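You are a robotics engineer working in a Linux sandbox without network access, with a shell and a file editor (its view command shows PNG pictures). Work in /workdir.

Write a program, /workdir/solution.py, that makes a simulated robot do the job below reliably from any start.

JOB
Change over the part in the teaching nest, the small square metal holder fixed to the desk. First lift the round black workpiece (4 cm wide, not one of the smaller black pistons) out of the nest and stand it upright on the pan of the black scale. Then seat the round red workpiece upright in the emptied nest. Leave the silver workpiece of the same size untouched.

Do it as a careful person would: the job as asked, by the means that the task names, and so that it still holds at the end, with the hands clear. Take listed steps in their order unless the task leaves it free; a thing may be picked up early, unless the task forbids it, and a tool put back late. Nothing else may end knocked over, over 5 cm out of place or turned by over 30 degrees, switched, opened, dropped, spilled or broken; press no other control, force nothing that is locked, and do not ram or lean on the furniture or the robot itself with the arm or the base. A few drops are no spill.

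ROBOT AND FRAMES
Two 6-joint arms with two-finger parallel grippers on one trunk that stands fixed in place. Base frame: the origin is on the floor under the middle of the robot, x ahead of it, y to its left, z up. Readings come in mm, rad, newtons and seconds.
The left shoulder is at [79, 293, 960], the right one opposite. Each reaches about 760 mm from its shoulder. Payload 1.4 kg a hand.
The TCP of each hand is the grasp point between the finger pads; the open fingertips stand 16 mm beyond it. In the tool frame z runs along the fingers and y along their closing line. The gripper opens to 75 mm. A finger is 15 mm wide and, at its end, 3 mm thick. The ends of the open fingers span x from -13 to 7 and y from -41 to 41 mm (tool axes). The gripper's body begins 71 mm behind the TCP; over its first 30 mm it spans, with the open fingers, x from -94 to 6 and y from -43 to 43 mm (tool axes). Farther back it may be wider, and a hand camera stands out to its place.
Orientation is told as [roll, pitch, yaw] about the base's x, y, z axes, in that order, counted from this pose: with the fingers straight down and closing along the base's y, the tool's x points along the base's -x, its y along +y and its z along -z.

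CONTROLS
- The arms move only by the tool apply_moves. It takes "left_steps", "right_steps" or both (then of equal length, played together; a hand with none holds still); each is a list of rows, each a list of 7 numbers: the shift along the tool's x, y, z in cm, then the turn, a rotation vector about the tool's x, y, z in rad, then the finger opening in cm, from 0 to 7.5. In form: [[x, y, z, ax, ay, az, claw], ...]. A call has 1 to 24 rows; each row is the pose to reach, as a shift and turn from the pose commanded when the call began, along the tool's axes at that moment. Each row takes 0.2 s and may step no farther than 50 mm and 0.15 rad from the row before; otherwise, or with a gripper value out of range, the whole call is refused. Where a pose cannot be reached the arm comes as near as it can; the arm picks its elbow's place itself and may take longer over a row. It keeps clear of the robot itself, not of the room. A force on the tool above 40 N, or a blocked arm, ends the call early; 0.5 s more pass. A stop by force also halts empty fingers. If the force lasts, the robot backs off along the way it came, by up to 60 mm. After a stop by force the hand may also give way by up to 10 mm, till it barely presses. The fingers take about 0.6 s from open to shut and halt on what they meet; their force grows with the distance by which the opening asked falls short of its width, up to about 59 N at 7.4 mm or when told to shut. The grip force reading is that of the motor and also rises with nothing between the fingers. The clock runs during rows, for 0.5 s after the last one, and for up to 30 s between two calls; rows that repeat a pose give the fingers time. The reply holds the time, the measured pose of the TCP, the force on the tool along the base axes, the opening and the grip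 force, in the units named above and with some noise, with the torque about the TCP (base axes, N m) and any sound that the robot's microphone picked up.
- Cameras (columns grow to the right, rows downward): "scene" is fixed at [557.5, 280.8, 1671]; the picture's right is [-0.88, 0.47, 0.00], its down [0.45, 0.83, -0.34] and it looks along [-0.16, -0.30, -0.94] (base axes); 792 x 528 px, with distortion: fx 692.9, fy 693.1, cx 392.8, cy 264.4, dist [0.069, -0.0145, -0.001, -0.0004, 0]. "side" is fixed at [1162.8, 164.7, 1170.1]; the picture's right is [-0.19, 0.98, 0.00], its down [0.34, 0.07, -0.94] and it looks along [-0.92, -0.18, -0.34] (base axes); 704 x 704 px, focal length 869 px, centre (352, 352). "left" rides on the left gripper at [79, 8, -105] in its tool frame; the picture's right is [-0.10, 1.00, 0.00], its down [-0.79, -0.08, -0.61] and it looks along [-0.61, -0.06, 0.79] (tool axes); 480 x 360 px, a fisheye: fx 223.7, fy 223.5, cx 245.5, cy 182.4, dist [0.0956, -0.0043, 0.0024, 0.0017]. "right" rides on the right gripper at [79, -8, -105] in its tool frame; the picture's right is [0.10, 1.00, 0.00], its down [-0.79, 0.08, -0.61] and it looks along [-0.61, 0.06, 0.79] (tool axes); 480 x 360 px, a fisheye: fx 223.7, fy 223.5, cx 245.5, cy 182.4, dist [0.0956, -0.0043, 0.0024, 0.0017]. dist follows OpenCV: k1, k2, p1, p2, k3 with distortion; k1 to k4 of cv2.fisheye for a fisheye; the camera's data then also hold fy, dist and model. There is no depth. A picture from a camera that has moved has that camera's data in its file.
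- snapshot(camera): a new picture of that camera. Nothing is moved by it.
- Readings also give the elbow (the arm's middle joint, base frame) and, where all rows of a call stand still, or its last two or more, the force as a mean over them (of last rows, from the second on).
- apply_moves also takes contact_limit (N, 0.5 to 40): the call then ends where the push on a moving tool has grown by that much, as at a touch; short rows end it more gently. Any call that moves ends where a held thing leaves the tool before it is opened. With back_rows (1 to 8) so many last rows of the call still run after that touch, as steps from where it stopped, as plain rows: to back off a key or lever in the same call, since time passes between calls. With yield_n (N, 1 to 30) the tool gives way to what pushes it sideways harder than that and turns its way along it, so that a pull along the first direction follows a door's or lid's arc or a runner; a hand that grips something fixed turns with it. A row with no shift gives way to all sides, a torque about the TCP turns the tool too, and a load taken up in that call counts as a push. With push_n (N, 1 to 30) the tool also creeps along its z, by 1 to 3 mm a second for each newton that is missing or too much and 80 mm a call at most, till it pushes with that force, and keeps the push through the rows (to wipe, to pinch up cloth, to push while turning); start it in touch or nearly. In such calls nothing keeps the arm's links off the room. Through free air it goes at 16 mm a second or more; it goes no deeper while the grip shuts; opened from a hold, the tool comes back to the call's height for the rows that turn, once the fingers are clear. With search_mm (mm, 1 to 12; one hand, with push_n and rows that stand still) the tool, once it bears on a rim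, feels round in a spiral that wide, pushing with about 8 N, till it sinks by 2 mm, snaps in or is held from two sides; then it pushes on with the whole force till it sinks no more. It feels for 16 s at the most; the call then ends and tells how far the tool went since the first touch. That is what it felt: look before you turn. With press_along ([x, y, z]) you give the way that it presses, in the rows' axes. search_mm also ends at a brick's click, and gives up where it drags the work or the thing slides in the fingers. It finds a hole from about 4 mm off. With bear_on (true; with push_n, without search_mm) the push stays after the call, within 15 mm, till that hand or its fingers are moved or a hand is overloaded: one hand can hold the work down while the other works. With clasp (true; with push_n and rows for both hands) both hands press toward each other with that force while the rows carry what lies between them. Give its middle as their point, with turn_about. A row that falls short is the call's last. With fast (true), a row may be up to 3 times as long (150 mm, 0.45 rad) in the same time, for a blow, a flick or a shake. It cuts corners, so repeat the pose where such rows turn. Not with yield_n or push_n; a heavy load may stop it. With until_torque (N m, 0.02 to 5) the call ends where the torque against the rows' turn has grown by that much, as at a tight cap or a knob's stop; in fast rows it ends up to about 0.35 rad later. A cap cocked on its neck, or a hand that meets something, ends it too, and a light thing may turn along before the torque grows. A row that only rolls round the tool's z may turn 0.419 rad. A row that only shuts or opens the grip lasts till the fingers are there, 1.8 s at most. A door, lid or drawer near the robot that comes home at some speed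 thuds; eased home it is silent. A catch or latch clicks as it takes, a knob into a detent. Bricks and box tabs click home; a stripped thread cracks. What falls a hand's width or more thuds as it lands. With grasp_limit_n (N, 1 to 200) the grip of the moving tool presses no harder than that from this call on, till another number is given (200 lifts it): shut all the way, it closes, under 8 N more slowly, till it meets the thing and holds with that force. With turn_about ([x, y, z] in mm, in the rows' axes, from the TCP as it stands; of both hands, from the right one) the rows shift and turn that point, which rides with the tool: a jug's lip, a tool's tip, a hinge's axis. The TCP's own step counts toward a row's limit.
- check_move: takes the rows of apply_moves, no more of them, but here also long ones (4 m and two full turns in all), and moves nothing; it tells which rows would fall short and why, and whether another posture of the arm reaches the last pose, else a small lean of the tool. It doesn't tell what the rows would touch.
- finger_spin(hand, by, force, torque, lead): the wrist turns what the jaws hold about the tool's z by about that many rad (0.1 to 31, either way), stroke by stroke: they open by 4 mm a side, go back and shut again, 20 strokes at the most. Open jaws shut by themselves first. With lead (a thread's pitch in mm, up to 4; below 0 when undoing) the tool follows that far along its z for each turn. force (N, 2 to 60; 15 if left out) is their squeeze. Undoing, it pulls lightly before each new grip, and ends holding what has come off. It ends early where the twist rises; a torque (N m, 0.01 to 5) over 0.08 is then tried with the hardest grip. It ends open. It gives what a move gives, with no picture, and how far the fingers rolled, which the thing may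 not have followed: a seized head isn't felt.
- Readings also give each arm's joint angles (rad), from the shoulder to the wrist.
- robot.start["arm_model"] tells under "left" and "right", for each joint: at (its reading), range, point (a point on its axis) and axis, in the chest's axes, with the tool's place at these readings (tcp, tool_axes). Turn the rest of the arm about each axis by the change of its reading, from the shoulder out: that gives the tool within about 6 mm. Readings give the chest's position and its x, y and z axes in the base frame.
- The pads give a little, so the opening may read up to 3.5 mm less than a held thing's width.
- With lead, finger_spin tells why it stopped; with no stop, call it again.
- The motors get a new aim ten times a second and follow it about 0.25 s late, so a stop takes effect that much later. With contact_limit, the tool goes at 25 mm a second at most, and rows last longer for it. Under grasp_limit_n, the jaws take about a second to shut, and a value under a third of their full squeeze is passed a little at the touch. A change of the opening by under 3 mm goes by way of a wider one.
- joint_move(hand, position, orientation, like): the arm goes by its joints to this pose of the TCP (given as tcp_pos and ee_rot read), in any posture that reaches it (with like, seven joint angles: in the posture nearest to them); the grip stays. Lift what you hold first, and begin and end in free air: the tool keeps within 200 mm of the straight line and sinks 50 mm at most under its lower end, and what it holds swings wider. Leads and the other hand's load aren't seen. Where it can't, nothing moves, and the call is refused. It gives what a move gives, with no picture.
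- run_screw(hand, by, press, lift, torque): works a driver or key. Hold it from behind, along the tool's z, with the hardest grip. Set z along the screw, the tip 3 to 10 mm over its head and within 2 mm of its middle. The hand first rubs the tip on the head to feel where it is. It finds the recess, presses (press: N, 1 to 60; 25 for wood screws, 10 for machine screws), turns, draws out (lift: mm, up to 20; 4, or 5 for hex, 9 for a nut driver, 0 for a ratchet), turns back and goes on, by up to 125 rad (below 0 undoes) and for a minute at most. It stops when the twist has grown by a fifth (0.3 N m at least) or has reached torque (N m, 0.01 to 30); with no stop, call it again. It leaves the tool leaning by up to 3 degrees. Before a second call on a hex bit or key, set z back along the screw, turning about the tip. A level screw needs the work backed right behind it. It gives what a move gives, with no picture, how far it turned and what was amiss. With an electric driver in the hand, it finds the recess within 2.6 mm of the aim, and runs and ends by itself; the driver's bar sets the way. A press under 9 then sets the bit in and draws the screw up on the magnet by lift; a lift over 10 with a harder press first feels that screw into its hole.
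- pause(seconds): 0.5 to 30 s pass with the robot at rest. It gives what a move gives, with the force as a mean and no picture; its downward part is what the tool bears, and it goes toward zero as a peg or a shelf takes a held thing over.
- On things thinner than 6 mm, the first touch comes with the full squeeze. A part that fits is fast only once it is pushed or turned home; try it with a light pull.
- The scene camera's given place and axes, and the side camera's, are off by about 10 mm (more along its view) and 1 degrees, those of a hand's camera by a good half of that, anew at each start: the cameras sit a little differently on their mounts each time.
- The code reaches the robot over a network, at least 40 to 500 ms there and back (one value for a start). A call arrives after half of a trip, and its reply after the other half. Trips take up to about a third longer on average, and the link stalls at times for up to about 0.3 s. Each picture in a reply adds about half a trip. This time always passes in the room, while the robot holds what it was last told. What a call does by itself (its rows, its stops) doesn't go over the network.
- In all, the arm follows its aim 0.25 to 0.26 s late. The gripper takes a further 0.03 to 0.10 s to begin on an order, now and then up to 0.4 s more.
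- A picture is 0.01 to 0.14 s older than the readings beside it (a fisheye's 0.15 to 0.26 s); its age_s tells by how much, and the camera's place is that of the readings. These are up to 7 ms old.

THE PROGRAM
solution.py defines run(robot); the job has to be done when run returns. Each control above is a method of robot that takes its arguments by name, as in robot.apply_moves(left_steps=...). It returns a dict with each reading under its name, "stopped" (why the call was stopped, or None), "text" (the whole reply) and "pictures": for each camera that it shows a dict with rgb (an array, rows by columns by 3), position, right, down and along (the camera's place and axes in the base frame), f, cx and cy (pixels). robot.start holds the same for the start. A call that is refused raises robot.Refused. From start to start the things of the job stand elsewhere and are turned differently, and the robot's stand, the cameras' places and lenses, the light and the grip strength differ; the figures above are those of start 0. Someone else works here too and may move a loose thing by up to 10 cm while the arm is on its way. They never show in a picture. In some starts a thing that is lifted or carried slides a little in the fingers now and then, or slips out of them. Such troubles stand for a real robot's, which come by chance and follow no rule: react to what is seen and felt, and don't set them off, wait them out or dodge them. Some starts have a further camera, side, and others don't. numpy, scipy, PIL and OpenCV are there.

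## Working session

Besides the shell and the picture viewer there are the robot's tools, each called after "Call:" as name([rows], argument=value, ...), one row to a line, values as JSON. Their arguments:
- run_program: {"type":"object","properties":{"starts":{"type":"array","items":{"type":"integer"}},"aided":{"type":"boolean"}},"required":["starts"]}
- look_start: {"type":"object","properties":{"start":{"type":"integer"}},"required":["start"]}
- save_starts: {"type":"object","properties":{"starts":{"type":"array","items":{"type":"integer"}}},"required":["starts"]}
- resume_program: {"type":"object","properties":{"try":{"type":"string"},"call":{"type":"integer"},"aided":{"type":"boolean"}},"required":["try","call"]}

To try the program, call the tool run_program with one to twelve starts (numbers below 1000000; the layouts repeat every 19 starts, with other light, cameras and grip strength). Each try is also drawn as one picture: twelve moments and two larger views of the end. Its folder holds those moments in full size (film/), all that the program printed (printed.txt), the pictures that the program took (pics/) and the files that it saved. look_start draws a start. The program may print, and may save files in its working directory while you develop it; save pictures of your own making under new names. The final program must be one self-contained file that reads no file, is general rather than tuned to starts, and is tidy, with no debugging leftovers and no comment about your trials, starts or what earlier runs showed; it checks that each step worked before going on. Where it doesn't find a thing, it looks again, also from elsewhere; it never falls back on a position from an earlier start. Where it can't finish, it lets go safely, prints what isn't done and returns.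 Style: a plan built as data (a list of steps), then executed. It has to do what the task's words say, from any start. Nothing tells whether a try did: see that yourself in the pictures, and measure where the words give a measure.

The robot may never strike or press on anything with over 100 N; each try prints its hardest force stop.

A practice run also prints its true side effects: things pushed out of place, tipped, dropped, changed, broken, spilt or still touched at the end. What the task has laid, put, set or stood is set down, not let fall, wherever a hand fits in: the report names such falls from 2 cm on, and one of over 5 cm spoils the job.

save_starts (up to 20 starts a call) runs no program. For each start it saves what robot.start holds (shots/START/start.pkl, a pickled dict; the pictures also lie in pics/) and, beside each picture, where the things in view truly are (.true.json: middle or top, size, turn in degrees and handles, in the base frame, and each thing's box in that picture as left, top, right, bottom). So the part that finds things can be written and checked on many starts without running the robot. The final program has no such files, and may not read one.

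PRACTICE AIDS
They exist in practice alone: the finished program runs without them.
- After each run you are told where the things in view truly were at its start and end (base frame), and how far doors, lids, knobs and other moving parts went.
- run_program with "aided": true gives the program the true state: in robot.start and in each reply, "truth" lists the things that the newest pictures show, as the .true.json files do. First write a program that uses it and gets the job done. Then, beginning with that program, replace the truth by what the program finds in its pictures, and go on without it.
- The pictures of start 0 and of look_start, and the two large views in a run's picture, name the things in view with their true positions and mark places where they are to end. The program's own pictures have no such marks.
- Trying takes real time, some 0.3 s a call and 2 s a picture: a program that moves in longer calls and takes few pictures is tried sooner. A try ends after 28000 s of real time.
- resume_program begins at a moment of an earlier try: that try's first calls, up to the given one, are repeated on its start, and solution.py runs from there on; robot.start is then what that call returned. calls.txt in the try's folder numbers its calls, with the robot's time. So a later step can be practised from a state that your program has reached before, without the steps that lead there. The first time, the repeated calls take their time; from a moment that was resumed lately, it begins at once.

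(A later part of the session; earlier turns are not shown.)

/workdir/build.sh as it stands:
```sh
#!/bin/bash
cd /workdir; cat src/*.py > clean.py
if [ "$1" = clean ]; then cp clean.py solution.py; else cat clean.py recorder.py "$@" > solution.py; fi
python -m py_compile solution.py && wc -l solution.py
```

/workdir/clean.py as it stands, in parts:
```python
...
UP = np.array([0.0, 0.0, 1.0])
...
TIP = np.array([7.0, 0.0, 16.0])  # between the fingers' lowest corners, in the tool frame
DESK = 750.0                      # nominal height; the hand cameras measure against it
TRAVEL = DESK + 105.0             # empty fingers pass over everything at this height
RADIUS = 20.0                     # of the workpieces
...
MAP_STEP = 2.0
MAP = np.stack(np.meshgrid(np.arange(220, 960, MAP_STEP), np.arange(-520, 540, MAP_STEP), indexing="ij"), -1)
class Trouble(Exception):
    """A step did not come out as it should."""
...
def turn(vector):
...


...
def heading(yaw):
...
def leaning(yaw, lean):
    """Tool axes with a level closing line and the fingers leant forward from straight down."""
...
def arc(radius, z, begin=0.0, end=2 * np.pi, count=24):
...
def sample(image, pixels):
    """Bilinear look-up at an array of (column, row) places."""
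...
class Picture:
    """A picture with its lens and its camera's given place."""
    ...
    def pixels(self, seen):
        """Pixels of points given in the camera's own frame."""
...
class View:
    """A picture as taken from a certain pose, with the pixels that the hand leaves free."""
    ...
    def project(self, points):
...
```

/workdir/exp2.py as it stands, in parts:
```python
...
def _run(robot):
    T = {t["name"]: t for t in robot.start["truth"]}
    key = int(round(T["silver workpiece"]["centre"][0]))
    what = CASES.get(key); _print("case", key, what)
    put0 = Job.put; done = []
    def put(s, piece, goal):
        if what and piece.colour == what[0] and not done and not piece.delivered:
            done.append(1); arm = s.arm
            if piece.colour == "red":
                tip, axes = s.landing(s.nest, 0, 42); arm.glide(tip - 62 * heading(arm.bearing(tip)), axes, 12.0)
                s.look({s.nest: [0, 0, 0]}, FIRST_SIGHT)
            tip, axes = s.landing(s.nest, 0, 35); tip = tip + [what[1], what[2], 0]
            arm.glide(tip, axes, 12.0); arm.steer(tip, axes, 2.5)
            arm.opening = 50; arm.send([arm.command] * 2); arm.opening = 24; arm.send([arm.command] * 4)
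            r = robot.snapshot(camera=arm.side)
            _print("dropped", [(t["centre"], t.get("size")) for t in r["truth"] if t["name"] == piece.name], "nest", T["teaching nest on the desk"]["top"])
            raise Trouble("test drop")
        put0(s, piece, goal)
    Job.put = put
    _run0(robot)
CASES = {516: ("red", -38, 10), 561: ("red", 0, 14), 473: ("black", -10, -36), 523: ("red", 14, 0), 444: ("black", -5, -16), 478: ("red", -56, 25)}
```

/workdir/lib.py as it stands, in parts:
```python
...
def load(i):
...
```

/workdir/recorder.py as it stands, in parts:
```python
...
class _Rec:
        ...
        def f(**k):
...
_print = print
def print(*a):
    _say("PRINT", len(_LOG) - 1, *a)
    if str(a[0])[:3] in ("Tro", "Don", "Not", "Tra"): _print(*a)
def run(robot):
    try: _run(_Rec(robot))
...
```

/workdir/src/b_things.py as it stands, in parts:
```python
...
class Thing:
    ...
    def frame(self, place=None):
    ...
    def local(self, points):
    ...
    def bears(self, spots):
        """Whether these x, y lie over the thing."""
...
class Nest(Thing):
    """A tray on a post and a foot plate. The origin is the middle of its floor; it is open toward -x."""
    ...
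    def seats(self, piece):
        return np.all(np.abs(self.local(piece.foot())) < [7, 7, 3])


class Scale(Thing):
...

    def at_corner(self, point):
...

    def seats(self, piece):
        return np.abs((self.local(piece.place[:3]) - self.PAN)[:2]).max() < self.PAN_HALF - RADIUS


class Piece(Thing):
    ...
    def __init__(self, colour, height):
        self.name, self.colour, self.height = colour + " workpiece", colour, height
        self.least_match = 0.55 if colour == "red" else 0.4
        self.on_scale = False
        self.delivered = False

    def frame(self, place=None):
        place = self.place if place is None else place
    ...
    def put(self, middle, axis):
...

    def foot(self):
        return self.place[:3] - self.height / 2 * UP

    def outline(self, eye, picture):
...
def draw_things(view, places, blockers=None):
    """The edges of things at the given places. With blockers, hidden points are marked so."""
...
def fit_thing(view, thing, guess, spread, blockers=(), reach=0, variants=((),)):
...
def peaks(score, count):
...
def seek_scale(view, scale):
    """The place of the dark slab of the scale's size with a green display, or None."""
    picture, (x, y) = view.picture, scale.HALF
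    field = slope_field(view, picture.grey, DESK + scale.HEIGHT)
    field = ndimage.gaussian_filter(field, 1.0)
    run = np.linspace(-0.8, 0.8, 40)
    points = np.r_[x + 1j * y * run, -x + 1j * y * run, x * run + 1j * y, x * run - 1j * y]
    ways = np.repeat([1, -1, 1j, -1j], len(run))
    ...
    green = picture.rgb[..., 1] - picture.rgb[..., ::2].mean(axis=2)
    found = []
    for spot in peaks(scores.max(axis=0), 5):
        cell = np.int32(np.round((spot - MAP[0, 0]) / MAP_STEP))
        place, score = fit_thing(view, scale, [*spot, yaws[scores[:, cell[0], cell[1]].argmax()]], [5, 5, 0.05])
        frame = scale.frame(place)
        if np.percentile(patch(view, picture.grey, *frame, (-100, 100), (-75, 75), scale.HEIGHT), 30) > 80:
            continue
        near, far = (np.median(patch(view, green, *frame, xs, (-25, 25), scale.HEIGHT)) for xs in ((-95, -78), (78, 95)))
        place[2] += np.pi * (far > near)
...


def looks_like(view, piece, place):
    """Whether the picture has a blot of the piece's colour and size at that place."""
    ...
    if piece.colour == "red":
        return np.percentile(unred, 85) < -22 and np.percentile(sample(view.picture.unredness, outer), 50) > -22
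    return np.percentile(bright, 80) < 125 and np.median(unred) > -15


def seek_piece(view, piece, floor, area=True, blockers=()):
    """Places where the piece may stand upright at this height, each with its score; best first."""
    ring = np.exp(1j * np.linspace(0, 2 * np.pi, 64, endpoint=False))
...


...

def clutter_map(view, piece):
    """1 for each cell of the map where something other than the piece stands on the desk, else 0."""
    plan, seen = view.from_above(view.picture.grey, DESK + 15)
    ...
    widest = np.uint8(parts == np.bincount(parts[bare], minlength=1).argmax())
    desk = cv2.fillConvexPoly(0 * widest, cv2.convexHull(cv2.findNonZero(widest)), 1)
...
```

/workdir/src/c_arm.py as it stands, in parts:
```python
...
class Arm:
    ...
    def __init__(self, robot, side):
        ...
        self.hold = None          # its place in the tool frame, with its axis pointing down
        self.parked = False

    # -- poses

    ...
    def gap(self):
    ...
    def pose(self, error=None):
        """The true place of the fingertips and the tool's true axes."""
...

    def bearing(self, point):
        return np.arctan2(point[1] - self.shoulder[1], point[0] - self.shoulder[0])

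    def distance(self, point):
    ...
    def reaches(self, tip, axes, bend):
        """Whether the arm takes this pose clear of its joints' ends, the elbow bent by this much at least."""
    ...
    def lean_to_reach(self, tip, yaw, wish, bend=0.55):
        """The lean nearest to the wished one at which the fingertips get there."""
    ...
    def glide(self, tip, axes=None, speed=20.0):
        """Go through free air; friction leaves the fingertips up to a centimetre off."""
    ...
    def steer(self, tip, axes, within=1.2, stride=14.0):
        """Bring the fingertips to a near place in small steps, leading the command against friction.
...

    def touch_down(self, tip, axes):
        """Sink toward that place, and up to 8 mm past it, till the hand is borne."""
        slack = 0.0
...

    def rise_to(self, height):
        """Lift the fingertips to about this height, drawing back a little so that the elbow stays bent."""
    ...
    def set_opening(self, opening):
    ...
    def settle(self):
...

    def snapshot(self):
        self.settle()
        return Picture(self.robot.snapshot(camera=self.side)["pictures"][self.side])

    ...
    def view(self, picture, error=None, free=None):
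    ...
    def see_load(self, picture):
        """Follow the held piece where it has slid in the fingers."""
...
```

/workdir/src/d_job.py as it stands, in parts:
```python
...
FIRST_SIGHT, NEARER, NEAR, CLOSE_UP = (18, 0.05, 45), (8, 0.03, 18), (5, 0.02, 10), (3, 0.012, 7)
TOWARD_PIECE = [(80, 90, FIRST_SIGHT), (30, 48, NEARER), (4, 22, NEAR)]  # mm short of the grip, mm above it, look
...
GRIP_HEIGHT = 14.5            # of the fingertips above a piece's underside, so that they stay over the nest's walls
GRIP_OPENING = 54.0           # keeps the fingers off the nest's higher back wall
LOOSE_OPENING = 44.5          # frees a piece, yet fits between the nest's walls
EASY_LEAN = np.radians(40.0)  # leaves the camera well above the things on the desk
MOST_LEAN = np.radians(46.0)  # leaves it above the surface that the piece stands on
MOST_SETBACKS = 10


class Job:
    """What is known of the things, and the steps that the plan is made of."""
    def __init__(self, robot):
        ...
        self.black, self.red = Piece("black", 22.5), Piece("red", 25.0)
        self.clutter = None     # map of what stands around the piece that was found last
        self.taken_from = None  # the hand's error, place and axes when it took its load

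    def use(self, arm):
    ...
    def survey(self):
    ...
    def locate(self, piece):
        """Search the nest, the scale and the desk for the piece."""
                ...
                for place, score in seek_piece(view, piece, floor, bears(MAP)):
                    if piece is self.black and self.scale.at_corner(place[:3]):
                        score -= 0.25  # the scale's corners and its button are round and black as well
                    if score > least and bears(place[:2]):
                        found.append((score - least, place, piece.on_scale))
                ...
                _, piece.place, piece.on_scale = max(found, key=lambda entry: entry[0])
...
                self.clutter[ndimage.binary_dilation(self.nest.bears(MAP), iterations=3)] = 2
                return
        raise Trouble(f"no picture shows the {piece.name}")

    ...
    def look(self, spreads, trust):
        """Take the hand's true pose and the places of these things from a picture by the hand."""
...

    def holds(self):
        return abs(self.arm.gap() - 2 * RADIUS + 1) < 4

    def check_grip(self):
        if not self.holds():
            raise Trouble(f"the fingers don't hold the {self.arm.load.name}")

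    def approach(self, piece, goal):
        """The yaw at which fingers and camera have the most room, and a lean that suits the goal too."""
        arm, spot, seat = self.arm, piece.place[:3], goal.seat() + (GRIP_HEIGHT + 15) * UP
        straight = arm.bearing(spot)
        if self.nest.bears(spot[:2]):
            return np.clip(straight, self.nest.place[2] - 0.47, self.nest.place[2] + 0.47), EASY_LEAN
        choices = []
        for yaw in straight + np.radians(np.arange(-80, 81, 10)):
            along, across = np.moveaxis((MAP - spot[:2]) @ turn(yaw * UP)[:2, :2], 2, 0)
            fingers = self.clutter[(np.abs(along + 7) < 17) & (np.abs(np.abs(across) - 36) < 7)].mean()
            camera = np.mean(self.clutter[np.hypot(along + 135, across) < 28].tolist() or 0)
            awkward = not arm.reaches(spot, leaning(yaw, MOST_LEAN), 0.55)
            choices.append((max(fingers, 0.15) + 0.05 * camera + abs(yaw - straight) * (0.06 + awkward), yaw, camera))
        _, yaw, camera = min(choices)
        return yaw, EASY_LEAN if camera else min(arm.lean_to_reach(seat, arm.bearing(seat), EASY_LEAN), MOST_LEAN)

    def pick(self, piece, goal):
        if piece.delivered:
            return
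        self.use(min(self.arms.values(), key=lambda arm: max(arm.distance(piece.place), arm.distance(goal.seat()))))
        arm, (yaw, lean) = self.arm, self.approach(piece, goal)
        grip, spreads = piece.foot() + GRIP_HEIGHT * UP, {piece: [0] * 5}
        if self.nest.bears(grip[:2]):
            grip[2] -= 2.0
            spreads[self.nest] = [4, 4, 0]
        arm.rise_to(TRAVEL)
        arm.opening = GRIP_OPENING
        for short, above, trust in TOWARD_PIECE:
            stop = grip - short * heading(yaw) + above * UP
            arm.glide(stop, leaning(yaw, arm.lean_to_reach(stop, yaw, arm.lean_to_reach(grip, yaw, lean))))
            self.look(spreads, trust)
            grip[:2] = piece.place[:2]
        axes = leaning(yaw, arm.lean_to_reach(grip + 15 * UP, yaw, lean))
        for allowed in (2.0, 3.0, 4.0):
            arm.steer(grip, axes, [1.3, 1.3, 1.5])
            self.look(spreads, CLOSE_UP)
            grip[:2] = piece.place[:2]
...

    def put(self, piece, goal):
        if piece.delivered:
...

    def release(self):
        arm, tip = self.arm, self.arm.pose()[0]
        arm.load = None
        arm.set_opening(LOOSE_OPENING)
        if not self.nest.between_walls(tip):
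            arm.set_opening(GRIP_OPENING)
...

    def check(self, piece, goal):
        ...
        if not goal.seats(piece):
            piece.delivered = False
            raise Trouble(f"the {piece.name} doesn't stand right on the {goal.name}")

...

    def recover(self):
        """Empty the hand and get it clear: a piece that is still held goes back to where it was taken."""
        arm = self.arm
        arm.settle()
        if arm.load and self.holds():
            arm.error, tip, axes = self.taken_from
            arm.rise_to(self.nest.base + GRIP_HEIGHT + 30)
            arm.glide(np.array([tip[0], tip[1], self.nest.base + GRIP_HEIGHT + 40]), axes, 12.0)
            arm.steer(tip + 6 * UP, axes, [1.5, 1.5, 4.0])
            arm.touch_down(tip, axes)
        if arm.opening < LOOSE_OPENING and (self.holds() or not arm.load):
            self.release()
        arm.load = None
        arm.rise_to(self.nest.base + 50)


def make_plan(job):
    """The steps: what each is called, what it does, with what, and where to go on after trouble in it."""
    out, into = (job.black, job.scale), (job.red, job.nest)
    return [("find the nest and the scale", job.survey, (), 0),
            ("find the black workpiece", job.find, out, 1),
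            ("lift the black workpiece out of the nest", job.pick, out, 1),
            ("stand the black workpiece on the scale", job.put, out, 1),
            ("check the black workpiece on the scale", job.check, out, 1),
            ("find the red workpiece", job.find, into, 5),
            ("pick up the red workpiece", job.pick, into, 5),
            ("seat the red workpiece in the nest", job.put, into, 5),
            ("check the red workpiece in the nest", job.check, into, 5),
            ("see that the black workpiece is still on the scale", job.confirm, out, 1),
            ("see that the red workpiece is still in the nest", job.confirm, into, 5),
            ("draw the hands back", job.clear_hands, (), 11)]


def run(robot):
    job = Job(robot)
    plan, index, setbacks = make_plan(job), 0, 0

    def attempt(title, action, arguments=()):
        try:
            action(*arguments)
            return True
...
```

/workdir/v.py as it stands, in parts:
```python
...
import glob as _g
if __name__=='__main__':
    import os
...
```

```bash
cd /workdir; cp -r src src_v17; python - <<'E'
def sub(s,a,b):
    assert s.count(a)==1,(s.count(a),a)
    return s.replace(a,b)
p='src/b_things.py'; s=open(p).read()
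s=sub(s,'''        self.on_scale = False
        self.delivered = False
''','''        self.on_scale = False
        self.fell = False  # once it has left the fingers unasked, it may lie any way
        self.delivered = False
''')
s=sub(s,'''    def foot(self):
        return self.place[:3] - self.height / 2 * UP
''','''    def axis(self):
        return self.frame()[1][:, 2]

    def lies(self):
        return abs(self.axis()[2]) < 0.6

    def foot(self):
        return self.place[:3] - (RADIUS if self.lies() else self.height / 2) * UP

    def points_to_top(self, view, place):
        """Whether the axis of this place clearly points to the top, the end nearer to the seam round the side."""
        middle, axes = self.frame(place)
        toward = np.arctan2(*((view.eye - middle) @ axes)[1::-1])
        side = np.array([arc(RADIUS, z, toward - 0.8, toward + 0.8) for z in np.linspace(-6, 6, 48)])
        shades = sample(view.picture.shades, view.project(middle + side @ axes.T))
        seam = np.abs(ndimage.gaussian_filter(shades, 2, order=(2, 0), mode="nearest")).mean(axis=1)
        return seam[28:].max() > 2.5 * seam[:20].max()
''')
s=sub(s,'''        return np.all(np.abs(self.local(piece.foot())) < [7, 7, 3])''','''        return np.all(np.abs(self.local(piece.foot())) < [7, 7, 3]) and not piece.lies()''')
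s=sub(s,'''        return np.abs((self.local(piece.place[:3]) - self.PAN)[:2]).max() < self.PAN_HALF - RADIUS''','''        return np.abs(self.local(piece.foot()) - self.PAN)[:2].max() < self.PAN_HALF - RADIUS and not piece.lies()''')
s=sub(s,'''"""Places where the piece may stand upright at this height, each with its score; best first."""''','''"""Places where the piece may rest on a floor at this height, each with its score; best first."""''')
s=sub(s,'''    found = []
    for spot in peaks(ndimage.gaussian_filter(roundness, 1.0) * area, 8):
        guess = np.array([*spot, floor + piece.height / 2, 0, 0])
        reach = int(np.clip(0.4 * np.ptp(draw_things(view, {piece: guess}).pixels[:, 0]), 4, 30))
        place, score = fit_thing(view, piece, guess, [15, 15, 0, 0, 0], blockers, reach)
        if looks_like(view, piece, place):
            found.append((place, score))
''','''    rests, found = [(floor + piece.height / 2, 0, 0)], []
    if piece.fell:
        rests += [(floor + RADIUS, *(np.pi / 2 * heading(yaw)[:2])) for yaw in np.radians(np.arange(0, 180, 30))]
    for spot in peaks(ndimage.gaussian_filter(roundness, 1.0) * area, 8):
        for rest in rests:
            guess = np.array([*spot, *rest])
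            reach = int(np.clip(0.4 * np.ptp(draw_things(view, {piece: guess}).pixels[:, 0]), 4, 30))
            place, score = fit_thing(view, piece, guess, [15, 15, 0, *piece.tilt_doubt()], reach=reach)
            if looks_like(view, piece, place):
                found.append((place, score))
''')
s=sub(s,"def seek_piece(view, piece, floor, area=True, blockers=()):","def seek_piece(view, piece, floor, area=True):")
s=sub(s,'''    def axis(self):''','''    def tilt_doubt(self):
        return [0.15 * self.fell] * 2

    def axis(self):''')
s=sub(s,'''def clutter_map(view, piece):
    """1 for each cell of the map where something other than the piece stands on the desk, else 0."""''','''def desk_maps(view, piece):
    """The cells of the map that lie on the desk, and those where something other than the piece stands on it."""''')
s=sub(s,'''    desk = cv2.fillConvexPoly(0 * widest, cv2.convexHull(cv2.findNonZero(widest)), 1)
    return np.float32(ndimage.binary_opening((desk > 0) & seen & ~bare & (away > RADIUS + 8), iterations=4))''','''    desk = seen & (cv2.fillConvexPoly(0 * widest, cv2.convexHull(cv2.findNonZero(widest)), 1) > 0)
    return desk, ndimage.binary_opening(desk & ~bare & (away > RADIUS + 8), iterations=4)''')
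open(p,'w').write(s)

p='src/c_arm.py'; s=open(p).read()
s=sub(s,'''        self.parked = False

    # -- poses''','''        self.width = 2 * RADIUS   # its width between the fingers
        self.parked = False

    # -- poses''')
s=sub(s,'''    def bearing(self, point):''','''    def holds(self):
        return abs(self.gap() - self.width + 1) < 4

    def setting(self, point, axes):
        """The pose with these axes at which the load's underside is over that point and its rim is as low."""
        middle, turned = self.load.frame(self.hold)
        down = axes @ turned[:, 2]
        return point + RADIUS * np.linalg.norm(down[:2]) * UP - self.load.height / 2 * down - axes @ (middle - TIP), axes

    def bearing(self, point):''')
s=sub(s,'''    def touch_down(self, tip, axes):
        """Sink toward that place, and up to 8 mm past it, till the hand is borne."""''','''    def touch_down(self, tip, axes):
        """Sink toward that place, and a little past it, till the hand is borne."""''')
open(p,'w').write(s)

p='src/d_job.py'; s=open(p).read()
s=sub(s,"MOST_SETBACKS = 10\n","BACK_LEAN = np.radians(-25.0)  # leaves the gripper's body above the things on the desk\n")
s=sub(s,'''        self.clutter = None     # map of what stands around the piece that was found last
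        self.taken_from = None  # the hand's error, place and axes when it took its load
''','''        self.clutter = np.zeros(MAP.shape[:2])  # map of what stands around the piece that was found last
        self.room = None        # map of the distance to the nearest thing or edge of the desk
        self.taken_from = None  # the hand's error, place and axes when it took its load
        self.toppled = False    # whether that load lay on its side or stood on its top
''')
s=sub(s,'''                self.clutter = clutter_map(view, piece) * (not piece.on_scale)
''','''                desk, taken = desk_maps(view, piece)
                self.room = MAP_STEP * ndimage.distance_transform_edt(desk & ~taken)
                self.clutter = np.float32(taken) * (not piece.on_scale)
''')
a=s.index("    def holds(self):"); b=s.index("    def put(self, piece, goal):")
s=s[:a]+'''    def check_grip(self):
        if not self.arm.holds():
            raise Trouble(f"the fingers don't hold the {self.arm.load.name}")

    def approach(self, piece, goal):
        """The yaw at which fingers and camera have the most room, and a lean that suits what comes next."""
        arm, spot, seat = self.arm, piece.place[:3], goal.seat() + (GRIP_HEIGHT + 15) * UP
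        straight, choices = arm.bearing(spot), []
        if piece.lies():  # across its round side, or less gladly across its ends
            off = np.arctan2(*piece.axis()[1::-1]) - straight
            sides = [((off + np.pi / 2) % np.pi - np.pi / 2, 0), (off % np.pi - np.pi / 2, 0.1)]
        elif self.nest.bears(spot[:2]):
            sides = [(np.clip(straight, self.nest.place[2] - 0.47, self.nest.place[2] + 0.47) - straight, 0)]
        else:
            sides = [(off, 0) for off in np.radians(np.arange(-80, 81, 10))]
        for off, cost in sides:
            along, across = np.moveaxis((MAP - spot[:2]) @ turn((straight + off) * UP)[:2, :2], 2, 0)
            fingers = self.clutter[(np.abs(along + 7) < 17) & (np.abs(np.abs(across) - 36) < 7)].mean()
            camera = np.mean(self.clutter[np.hypot(along + 135, across) < 28].tolist() or 0)
            awkward = not arm.reaches(spot, leaning(straight + off, MOST_LEAN), 0.55)
            choices.append((cost + max(fingers, 0.15) + 0.05 * camera + abs(off) * (0.06 + awkward), off, camera))
        _, off, camera = min(choices)
        lean = MOST_LEAN if piece.fell else min(arm.lean_to_reach(seat, arm.bearing(seat), EASY_LEAN), MOST_LEAN)
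        return straight + off, EASY_LEAN if camera else lean

    def pick(self, piece, goal):
        if piece.delivered:
            return
        self.use(min(self.arms.values(), key=lambda arm: max(arm.distance(piece.place), arm.distance(goal.seat()))))
        arm, (yaw, lean) = self.arm, self.approach(piece, goal)
        grip, spreads = piece.foot() + GRIP_HEIGHT * UP, {piece: [0, 0, 0, *piece.tilt_doubt()]}
        if self.nest.bears(grip[:2]):
            grip[2] += 1.0 if piece.lies() else -2.0
            spreads[self.nest] = [4, 4, 0]
        arm.rise_to(TRAVEL)
        arm.opening = GRIP_OPENING
        for short, above, trust in TOWARD_PIECE:
            stop = grip - short * heading(yaw) + above * UP
            arm.glide(stop, leaning(yaw, arm.lean_to_reach(stop, yaw, arm.lean_to_reach(grip, yaw, lean))))
            self.look(spreads, trust)
            grip[:2] = piece.place[:2]
        axes = leaning(yaw, arm.lean_to_reach(grip + 15 * UP, yaw, lean))
        for allowed in (2.0, 3.0, 4.0):
            arm.steer(grip, axes, [1.3, 1.3, 1.5])
            self.look(spreads, CLOSE_UP)
            grip[:2] = piece.place[:2]
            if np.abs(arm.pose()[0] - grip).max() < allowed:
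                return self.lift(piece)
        raise Trouble(f"the fingers don't get down beside the {piece.name}")

    def lift(self, piece):
        arm, lay = self.arm, piece.lies()
        by_ends = lay and abs(piece.axis() @ arm.pose()[1][:, 1]) > 0.7
        arm.width = piece.height if by_ends else 2 * RADIUS
        arm.set_opening(arm.width + SLACK)
        arm.set_opening(arm.width - SQUEEZE)
        tip, axes = arm.pose()
        down = piece.axis() @ axes * ([0, 1, 0] if by_ends else [1, 0, 1])
        piece.put((TIP + (piece.place[:3] - tip) @ axes) * [1, 0, 1], -down if down[2] < 0 else down)
        arm.load, arm.hold, piece.place, piece.on_scale = piece, piece.place, None, False
        self.taken_from = arm.error, tip, axes
        self.check_grip()
        arm.rise_to(CARRY)
        picture = arm.snapshot()
        self.check_grip()
        arm.see_load(picture)
        self.toppled = lay or (piece.fell and piece.points_to_top(View(picture, *arm.mount), arm.hold))

    def turn_over(self, piece, goal):
        """Give a toppled piece a quarter turn, near side up, and leave it on a bare spot for a new grip."""
        if piece.delivered or not self.toppled:
            return
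        arm = self.arm
        handy = np.abs(np.linalg.norm(MAP - arm.shoulder[:2], axis=-1) - 355) < 50
        spot = np.r_[MAP[handy][self.room[handy].argmax()], DESK]
        if self.room[handy].max() < 2 * RADIUS:
            raise Trouble(f"the desk has no room to turn the {piece.name} over")
        axes = leaning(arm.bearing(spot) + arm.sign * np.radians(60), BACK_LEAN)
        arm.glide(np.r_[spot[:2], CARRY + 10], speed=12.0)
        arm.glide(*arm.setting(spot + 45 * UP, axes), 12.0)
        arm.steer(*arm.setting(spot + 10 * UP, axes), 4.0, 8.0)
        arm.touch_down(*arm.setting(spot - 6 * UP, axes))
        self.release()
        raise Trouble(f"the {piece.name} had toppled and needs a new grip")

    # -- setting down

    def landing(self, goal, short=0.0, above=0.0):
        """The hand's pose with its load over the goal's seat, as upright as the reach allows.

        short is toward the goal's front, where the nest is open.
        """
        arm, seat = self.arm, goal.seat()
        down, yaw = arm.load.frame(arm.hold)[1][:, 2], arm.bearing(seat)
        upright = np.clip(np.arctan2(down[0], down[2]), np.radians(25), MOST_LEAN)
        axes = leaning(yaw, arm.lean_to_reach(seat + (GRIP_HEIGHT + 15) * UP, yaw, upright))
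        return arm.setting(seat - short * goal.frame()[1][:, 0] + above * UP, axes)

'''+s[b:]
s=sub(s,"LOOSE_OPENING = 44.5          # frees a piece, yet fits between the nest's walls\n","SLACK = 4.5                   # more than its width frees a piece, yet fits between the nest's walls\nSQUEEZE = 16.0                # less than its width grips it with full force\nCARRY = Nest.base + GRIP_HEIGHT + 30.0  # fingertips at this height take a piece over the nest\n")
s=sub(s,'''        arm.load = None
        arm.set_opening(LOOSE_OPENING)
''','''        arm.load = None
        arm.set_opening(arm.width + SLACK)
''')
a=s.index("    def recover(self):")
s=s[:a]+'''    def recover(self):
        """Empty the hand and get it clear: a piece that is still held goes back to where it was taken."""
        arm = self.arm
        arm.settle()
        if arm.load and arm.holds():
            arm.error, tip, axes = self.taken_from
            arm.rise_to(CARRY)
            arm.glide(np.r_[tip[:2], CARRY + 10], axes, 12.0)
            arm.steer(tip + 6 * UP, axes, [1.5, 1.5, 4.0])
            arm.touch_down(tip, axes)
        elif arm.load:
            arm.load.fell, arm.load = True, None
        if arm.holds() and arm.opening < arm.width:
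            self.release()
        arm.rise_to(CARRY)


def make_plan(job):
    """The steps: title, action, its arguments, how often it may fail, and the step to go on with then."""
    out, into = (job.black, job.scale), (job.red, job.nest)
    return [("find the nest and the scale", job.survey, (), 1, 0),
            ("find the black workpiece", job.find, out, 1, 1),
            ("lift the black workpiece out of the nest", job.pick, out, 10, 1),
            ("turn the black workpiece over if it has toppled", job.turn_over, out, 8, 1),
            ("stand the black workpiece on the scale", job.put, out, 8, 1),
            ("check the black workpiece on the scale", job.check, out, 3, 1),
            ("find the red workpiece", job.find, into, 1, 6),
            ("pick up the red workpiece", job.pick, into, 10, 6),
            ("turn the red workpiece over if it has toppled", job.turn_over, into, 8, 6),
            ("seat the red workpiece in the nest", job.put, into, 8, 6),
            ("check the red workpiece in the nest", job.check, into, 3, 6),
            ("see that the black workpiece is still on the scale", job.confirm, out, 2, 1),
            ("see that the red workpiece is still in the nest", job.confirm, into, 2, 6)]


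def attempt(title, action, arguments=()):
    try:
        action(*arguments)
        return True
    except Exception as trouble:  # whatever went wrong, the hand still has to be emptied safely
        print(f"Trouble in '{title}': {trouble}")
        return False


def run(robot):
    job = Job(robot)
    plan, index = make_plan(job), 0
    failures = [0] * len(plan)
    while index < len(plan):
        title, action, arguments, patience, go_on = plan[index]
        if attempt(title, action, arguments):
            index += 1
            continue
        failures[index] += 1
        if not any(attempt("get clear", job.recover) for _ in range(3)) or failures[index] > patience:
            break
        for piece in arguments[:1]:
            piece.place = None
        index = go_on
    attempt("draw the hands back", job.clear_hands)
    print("Not done: " + "; ".join(step[0] for step in plan[index:]) if plan[index:] else "Done.")
'''
open(p,'w').write(s)
p='recorder.py'; s=open(p).read()
s=sub(s,'''def print(*a):
''','''def print(*a):
    import sys
    if sys.exc_info()[0] not in (None, Trouble): _print(traceback.format_exc()[-700:])
''').replace('''_print(*a)
def run''','''_print(str(a[0]).replace("; the commanded pose is now the measured one", "").replace(" workpiece", "").replace(" hand was stopped: stopped in", "")[:130])
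def run''')
open(p,'w').write(s)
E
grep -n "LOOSE_OPENING\|self.holds\|clutter_map" src/*.py; ./build.sh exp2.py
cat > t_loc.py <<'E'
from dev import *
import sys,glob as G,time
from multiprocessing import Pool
def one(f):
    L=pickle.load(open(f,'rb'));e=[x for x in L if x['kind']=='snapshot' and 'scene' in x['pictures']]
    class R: start=L[0]
    j=Job(R);j.views=lambda:[View(Picture(e[0]['pictures']['scene']))];j.survey()
    j.views=lambda:[View(Picture(e[-1]['pictures']['scene']))];o=[f.split('/')[1]]
    import dev
    for p in (j.black,j.red):
        p.fell=True;got=[];dev.print=lambda n,l:got.extend(l);t=time.time()
        try:j.locate(p)
        except Trouble: o.append('NONE');continue
        best=max(s for q,s in got);other=[(s,np.round(j.scale.local(q)[:2])) for q,s in got if np.linalg.norm(q[:2]-p.place[:2])>25]
        alt=max([s for q,s in got if abs(q[2]-p.place[2])>2 and np.linalg.norm(q[:2]-p.place[:2])<25] or [0])
        o.append(f"{p.colour[0]} z{p.place[2]:.0f} t{np.degrees(np.arccos(p.axis()[2])):.0f} {best} alt {alt} {max(other,key=lambda x:x[0]) if other else ''}".replace('array',''))
    return ' | '.join(o)
if __name__=='__main__':
    fs=[f for a in sys.argv[1:] for f in sorted(G.glob(f'runs/{a}/log.pkl'))]
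    with Pool(4) as P:
        for l in P.map(one,fs): print(l)
E
nproc; time python t_loc.py '017*' '016*'
```

```text
1242 solution.py
2
017_start1 | b z779 t6 0.34 alt 0.22 (0.01, ([  51., -384.])) | r z770 t89 0.3 alt 0 
017_start11 | b z808 t93 0.37 alt 0.28  | r z762 t10 0.31 alt 0.19 
017_start14 | b z779 t2 0.37 alt 0.13  | r z800 t1 0.53 alt 0.01 
017_start3 | b z779 t1 0.31 alt 0.13 (0.13, ([-89., -31.])) | r z800 t5 0.52 alt 0.08 
017_start4 | b z788 t87 0.21 alt 0  | r z762 t2 0.37 alt 0.01 
017_start6 | b z779 t3 0.41 alt 0.1  | r z800 t2 0.52 alt 0.13 
016_start100 | b z779 t9 0.39 alt 0.27 (0.06, ([  48., -381.])) | r z800 t5 0.39 alt 0.3 
016_start102 | b z779 t11 0.36 alt 0.26  | r z800 t4 0.45 alt 0.26 
016_start103 | b z779 t5 0.32 alt 0.19 (0.02, ([-86., -33.])) | r z800 t1 0.51 alt 0.18 
016_start107 | b z779 t2 0.37 alt 0.2 (0.16, ([-86., -37.])) | r z800 t1 0.54 alt 0.23 
016_start108 | b z779 t5 0.37 alt 0.19  | r z800 t2 0.51 alt 0.41 
016_start110 | b z779 t1 0.49 alt 0.1  | r z800 t5 0.43 alt 0.15 
016_start111 | b z779 t11 0.33 alt 0.2  | r z800 t6 0.41 alt 0.23 
016_start112 | b z779 t6 0.38 alt 0.17 (0.08, ([95., 39.])) | r z800 t6 0.51 alt 0.14 
016_start113 | b z779 t1 0.54 alt 0.06  | r z800 t2 0.46 alt 0.2 
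016_start114 | b z779 t2 0.48 alt 0.13  | r z800 t9 0.37 alt 0.23 
016_start117 | b z779 t2 0.54 alt 0.05  | r z800 t5 0.44 alt 0.18 
016_start119 | b z779 t1 0.53 alt 0.14  | r z800 t3 0.39 alt 0.19 
real	1m2.972s
user	1m53.131s
sys	0m3.214s
```

```bash
cd /workdir; python - <<'E'
def sub(s,a,b):
    assert s.count(a)==1,(s.count(a),a)
    return s.replace(a,b)
p='src/b_things.py'; s=open(p).read()
s=sub(s,'''    def at_corner(self, point):
        return np.abs(np.abs(self.local(point)[:2]) - self.HALF + RADIUS).max() < 24
''','''    def misleads(self, point):
        """Whether the point is at a corner, the button or the display, whose edges may pass for a black piece's."""
        x, y, _ = self.local(point)
        return self.bears(point[:2]) and abs(x) > self.HALF[0] - 44 and (x < 0 or abs(y) > self.HALF[1] - 48)
''')
open(p,'w').write(s)
p='src/d_job.py'; s=open(p).read()
s=sub(s,'''                    if piece is self.black and self.scale.at_corner(place[:3]):
                        score -= 0.25  # the scale's corners and its button are round and black as well
''','''                    if piece is self.black and self.scale.misleads(place[:3]):
                        score -= 0.2
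''')
s=sub(s,'''            piece.delivered = False
            raise''','''            piece.delivered, piece.fell = False, True
            raise''')
open(p,'w').write(s)
s=open('exp2.py').read()
s=sub(s,'''    Job.put = put
''','''    Job.put = put
    if what and len(what) == 1:
        Job.put = put0; t0 = Job.turn_over
        def turn_over(s, piece, goal):
            if piece.colour == what[0] and not done: done.append(1); s.toppled = piece.fell = True
            t0(s, piece, goal)
        Job.turn_over = turn_over
''').replace('478: ("red", -56, 25)}','478: ("red", -56, 25), 428: ("red",), 375: ("black",)}')
open('exp2.py','w').write(s)
E
./build.sh exp2.py
```

```text
1250 solution.py
```

Call:
run_program(starts=[2,8], aided=true)

```text
start 2: the program ran to its end; ended at 493 s after 308 calls; force stops 0; side effects: red1 tipped; picture: runs/018_start2/film.png
truly, at the start (base frame, mm): black workpiece middle [685.0, 30.0, 799.0], turned 84.0 degrees; parts scale pan top [648.0, -105.0, 768.0], turned -90.0 degrees; red workpiece middle [467.0, 51.0, 762.0], turned -68.0 degrees; teaching nest on the desk top [685.0, 35.0, 788.0], turned -90.0 degrees; silver workpiece middle [428.0, 214.0, 762.0], turned 90.0 degrees; parts scale tare button middle [544.0, -160.0, 769.0], slid to -0.0 (shut 0.0, open 2.0); parts scale middle [630.0, -105.0, 759.0], turned -90.0 degrees
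truly, at the end (base frame, mm): black workpiece middle [654.0, -102.0, 779.0], turned 78.0 degrees; parts scale pan top [648.0, -105.0, 768.0], turned -90.0 degrees; red workpiece middle [452.0, 158.0, 770.0], turned -55.0 degrees; teaching nest on the desk top [685.0, 35.0, 788.0], turned -90.0 degrees; silver workpiece middle [428.0, 214.0, 762.0], turned 90.0 degrees; parts scale tare button middle [544.0, -160.0, 769.0], slid to -0.0 (shut 0.0, open 2.0)
truly, parts that move: parts scale tare button slides from 0 (shut) to 2 (open) mm: -0 at the start, -0 to -0 on the way, -0 at the end; feed key slides from 0 (shut) to 2 (open) mm: -0 at the start, -0 to -0 on the way, -0 at the end; swing key slides from 0 (shut) to 2 (open) mm: -0 at the start, -0 to -0 on the way, -0 at the end
case 428 ('red',)
Trouble in 'turn the red over if it has toppled': the red had toppled and needs a new grip
Trouble in 'pick up the red': the red isn't where it was
Trouble in 'pick up the red': the red isn't where it was
Trouble in 'pick up the red': the red isn't where it was
Trouble in 'pick up the red': the red isn't where it was
Trouble in 'pick up the red': the red isn't where it was
Trouble in 'pick up the red': the red isn't where it was
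Trouble in 'pick up the red': the red isn't where it was
Trouble in 'pick up the red': the red isn't where it was
Trouble in 'pick up the red': the red isn't where it was
Trouble in 'pick up the red': the red isn't where it was
Trouble in 'pick up the red': the red isn't where it was
Not done: pick up the red; turn the red over if it has toppled; seat the red in the nest; check the red in the nest; see that the

start 8: the program ran to its end; ended at 216 s after 171 calls; force stops 0; side effects: none; picture: runs/018_start8/film.png
truly, at the start (base frame, mm): black workpiece middle [585.0, -15.0, 799.0], turned -90.0 degrees; parts scale pan top [548.0, -155.0, 768.0], turned -90.0 degrees; red workpiece middle [436.0, 129.0, 762.0], turned -91.0 degrees; teaching nest on the desk top [585.0, -15.0, 788.0], turned -90.0 degrees; silver workpiece middle [375.0, 244.0, 762.0], turned -135.0 degrees; parts scale tare button middle [444.0, -210.0, 769.0], slid to -0.0 (shut 0.0, open 2.0); parts scale middle [530.0, -155.0, 759.0], turned -90.0 degrees; marker pen middle [640.0, 50.0, 759.0], turned -2.0 degrees; silver piston middle [697.0, -85.0, 764.0], turned -90.0 degrees
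truly, at the end (base frame, mm): black workpiece middle [553.0, -156.0, 779.0], turned -101.0 degrees; parts scale pan top [548.0, -155.0, 768.0], turned -90.0 degrees; red workpiece middle [585.0, -13.0, 800.0], turned -112.0 degrees; teaching nest on the desk top [585.0, -15.0, 788.0], turned -90.0 degrees; silver workpiece middle [375.0, 244.0, 762.0], turned -135.0 degrees; parts scale tare button middle [444.0, -210.0, 769.0], slid to -0.0 (shut 0.0, open 2.0); parts scale middle [530.0, -155.0, 759.0], turned -90.0 degrees
truly, parts that move: parts scale tare button slides from 0 (shut) to 2 (open) mm: -0 at the start, -0 to -0 on the way, -0 at the end; feed key slides from 0 (shut) to 2 (open) mm: -0 at the start, -0 to -0 on the way, -0 at the end; swing key slides from 0 (shut) to 2 (open) mm: -0 at the start, -0 to -0 on the way, -0 at the end; test key slides from 0 (shut) to 2 (open) mm: -0 at the start, -0 to -0 on the way, -0 at the end; laptop space key slides from 0 (shut) to 1 (open) mm: -0 at the start, -0 to -0 on the way, -0 at the end
case 375 ('black',)
Traceback (most recent call last):
  File "solution.py", line 1152, in attempt
    action(*arguments)
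    ~~~~~~^^^^^^^^^^^^
  File "solution.py", line 1247, in turn_over
    t0(s, piece, goal)
    ~~^^^^^^^^^^^^^^^^
  File "solution.py", line 1042, in turn_over
    spot = np.r_[MAP[handy][self.room[handy].argmax()], DESK]
                            ~~~~~~~~~^^^^^^^
TypeError: 'NoneType' object is not subscriptable

Trouble in 'turn the black over if it has toppled': 'NoneType' object is not subscriptable
Done.
```

```bash
cd /workdir; n=$(grep -n "had toppled" runs/018_start2/log.txt | head -1 | cut -d: -f1); sed -n "$((n-6)),$((n+16))p" runs/018_start2/log.txt | cut -c1-170; R=110 python v.py 018_start2 $(sed -n "$((n)),$((n+16))p" runs/018_start2/log.txt | grep measure | head -3 | cut -d' ' -f1)
```

```text
89 load (0.89+0.89j) [10.1 -0.  17.7] [-0.4 40.7] gap 38.1
90 glide [426.  128.  842.5] miss [-1.8  0.2 -4.8]
91 glide [438.3 136.5 818.6] miss [ 2.  -0.3  0.1]
92 steer True 5 miss [-1.2  0.8  1.7] lead [-0.6 -0.7 -3. ]
97 touch None 10 miss [ 0.9 -0.2 -5.7] [-1.2 -3.3 -1.3 -3.7 -1.5 -5.7 -1.4 -0.4 -1. ]
109 glide [430.7 132.2 799.9] miss [-0.6  3.7 -7.7]
PRINT 109 Trouble in 'turn the red workpiece over if it has toppled': the red workpiece had toppled and needs a new grip
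112 glide [421.7 129.7 844.5] miss [-0.6  0.2 -4.8]
113 glide [416.6 126.8 867. ] miss [-1.   0.7 -8. ]
PRINT 116 red workpiece [(array([432., 161., 770.]), 0.4), (array([431., 161., 770.]), 0.39)]
PRINT 117 yaw off -36.0 46.0
117 glide [387.3 227.7 854.5] miss [-0.   1.6  2.5]
119 measure left ['red w'] True [83.] err [0.  0.  3.9] [ 1.4  3.7 -1.2] tip [387.2 229.3 868.1] [-55.8  45.5] [array([456.4, 158.4])]
120 glide [439.7 183.3 812.5] miss [-1.9  0.7  1.8]
122 measure left ['red w'] True [72.] err [ 0.   0.  -1.2] [ 1.3  3.7 -1.2] tip [437.8 183.9 809.1] [-56.4  46. ] [array([454.6, 153.1])]
123 glide [452.4 156.4 786.5] miss [-1.7  1.8  1.4]
125 measure left ['red w'] False [58.] err [ 0.   0.  -1.2] [ 1.3  3.7 -1.2] tip [450.8 158.3 788. ] [-56.4  46. ] [array([454.6, 153.1])]
127 measure left ['red w'] False [60.] err [ 0.   0.  -1.2] [ 1.3  3.7 -1.2] tip [450.8 158.2 788. ] [-56.4  46. ] [array([454.6, 153.1])]
PRINT 127 Trouble in 'pick up the red workpiece': the red workpiece isn't where it was
129 glide [444.6 167.5 844.5] miss [-2.4 -0.2 -6.6]
130 glide [438.9 172.1 867. ] miss [-3.4 -0.9 -6.4]
PRINT 133 red workpiece [(array([432., 161., 770.]), 0.4)]
PRINT 134 yaw off -36.0 46.0
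```

View /workdir/pics/a.png

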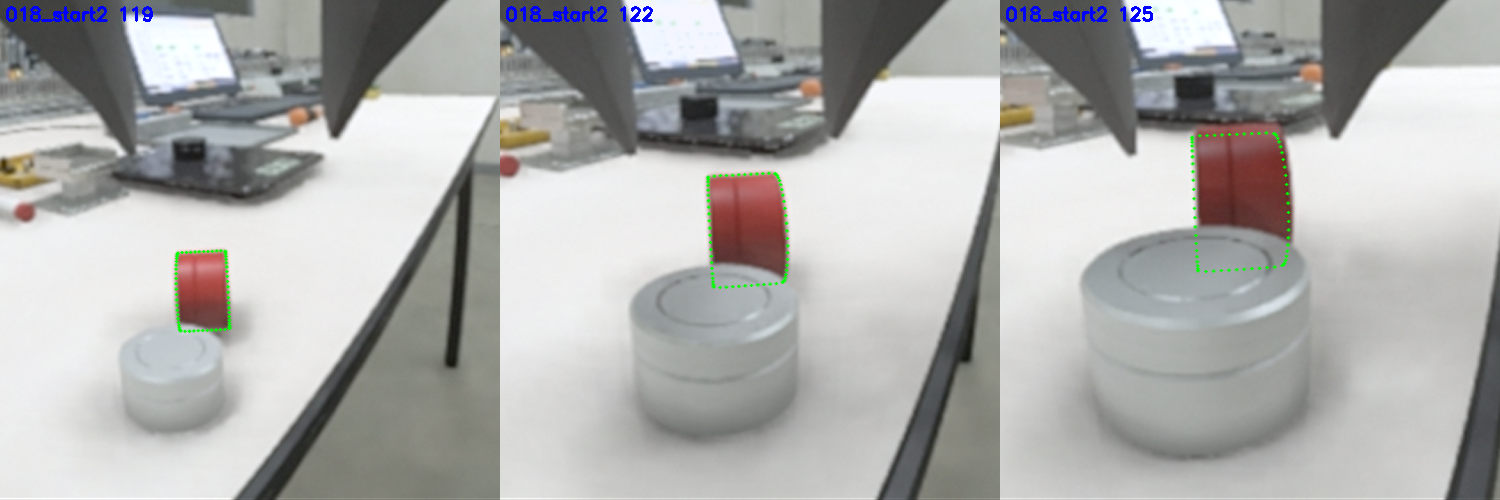

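```bash
cd /workdir; python - <<'E'
def sub(s,a,b):
    assert s.count(a)==1,(s.count(a),a)
    return s.replace(a,b)
p='src/b_things.py'; s=open(p).read()
s=sub(s,"np.percentile(unred, 85) < -22","np.percentile(unred, 72) < -22")
open(p,'w').write(s)
p='src/d_job.py'; s=open(p).read()
a=s.index("    def approach(self"); b=s.index("    def pick(self")
s=s[:a]+'''    def crowding(self, spot, yaw):
        """How much stands under the fingers, in the line of sight and under the camera for a grip from this side."""
        along, across = np.moveaxis((MAP - spot[:2]) @ turn(yaw * UP)[:2, :2], 2, 0)
        areas = [(np.abs(along + 7) < 17) & (np.abs(np.abs(across) - 36) < 7),
                 (np.abs(along + 58) < 24) & (np.abs(across) < 18), np.hypot(along + 135, across) < 28]
        return [self.clutter[area].sum() / max(area.sum(), 1) for area in areas]

    def approach(self, piece, goal):
        """The yaw with the most room for the grip, and a lean that suits what comes next."""
        arm, spot, seat = self.arm, piece.place[:3], goal.seat() + (GRIP_HEIGHT + 15) * UP
        straight = arm.bearing(spot)
        yaws = straight + np.radians(np.arange(-80, 81, 10))
        if piece.lies():  # along its axis or across it
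            yaws = straight + (np.arctan2(*piece.axis()[1::-1]) - straight + np.array([0, np.pi / 2])) % np.pi - np.pi / 2
        elif self.nest.bears(spot[:2]):
            yaws = np.clip(yaws, self.nest.place[2] - 0.47, self.nest.place[2] + 0.47)

        def cost(yaw):
            fingers, sight, camera = self.crowding(spot, yaw)
            awkward = not arm.reaches(spot, leaning(yaw, MOST_LEAN), 0.55)
            by_ends = piece.lies() and abs(piece.axis() @ heading(yaw)) < 0.7
            failed = sum(np.linalg.norm(spot - at) < 20 and abs(yaw - side) < 0.3 for at, side in self.failed_grips)
            return (max(fingers, 0.15) + 0.3 * max(sight, 0.15) + 0.05 * camera + 0.1 * by_ends + 0.3 * failed
                    + abs(yaw - straight) * (0.06 + awkward))

        yaw = min(yaws, key=cost)
        lean = MOST_LEAN if piece.fell else min(arm.lean_to_reach(seat, arm.bearing(seat), EASY_LEAN), MOST_LEAN)
        return yaw, EASY_LEAN if self.crowding(spot, yaw)[2] else lean

'''+s[b:]
s=sub(s,'''        arm.rise_to(TRAVEL)
        arm.opening = GRIP_OPENING
''','''        self.failed_grips.append((piece.place[:3], yaw))
        arm.rise_to(TRAVEL)
        arm.opening = GRIP_OPENING
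''')
s=sub(s,'''                return self.lift(piece)
''','''                self.failed_grips.pop()
                return self.lift(piece)
''')
s=sub(s,'''        self.toppled = False ''','''        self.failed_grips = []  # places and yaws at which the fingers did not get to a piece
        self.toppled = False ''')
s=sub(s,'''                self.clutter[ndimage.binary_dilation(self.nest.bears(MAP), iterations=3)] = 2
''','''                self.clutter[ndimage.binary_dilation(self.nest.bears(MAP), iterations=3)] = 2
                self.clutter *= not self.nest.bears(piece.place[:2])
''')
open(p,'w').write(s)
s=open('exp2.py').read()
s=sub(s,'''        Job.turn_over = turn_over
''','''        Job.turn_over = turn_over
        f0 = Job.survey
        Job.survey = lambda s: (f0(s), s.locate(s.black))
''')
open('exp2.py','w').write(s)
E
./build.sh exp2.py
```

```text
1264 solution.py
```

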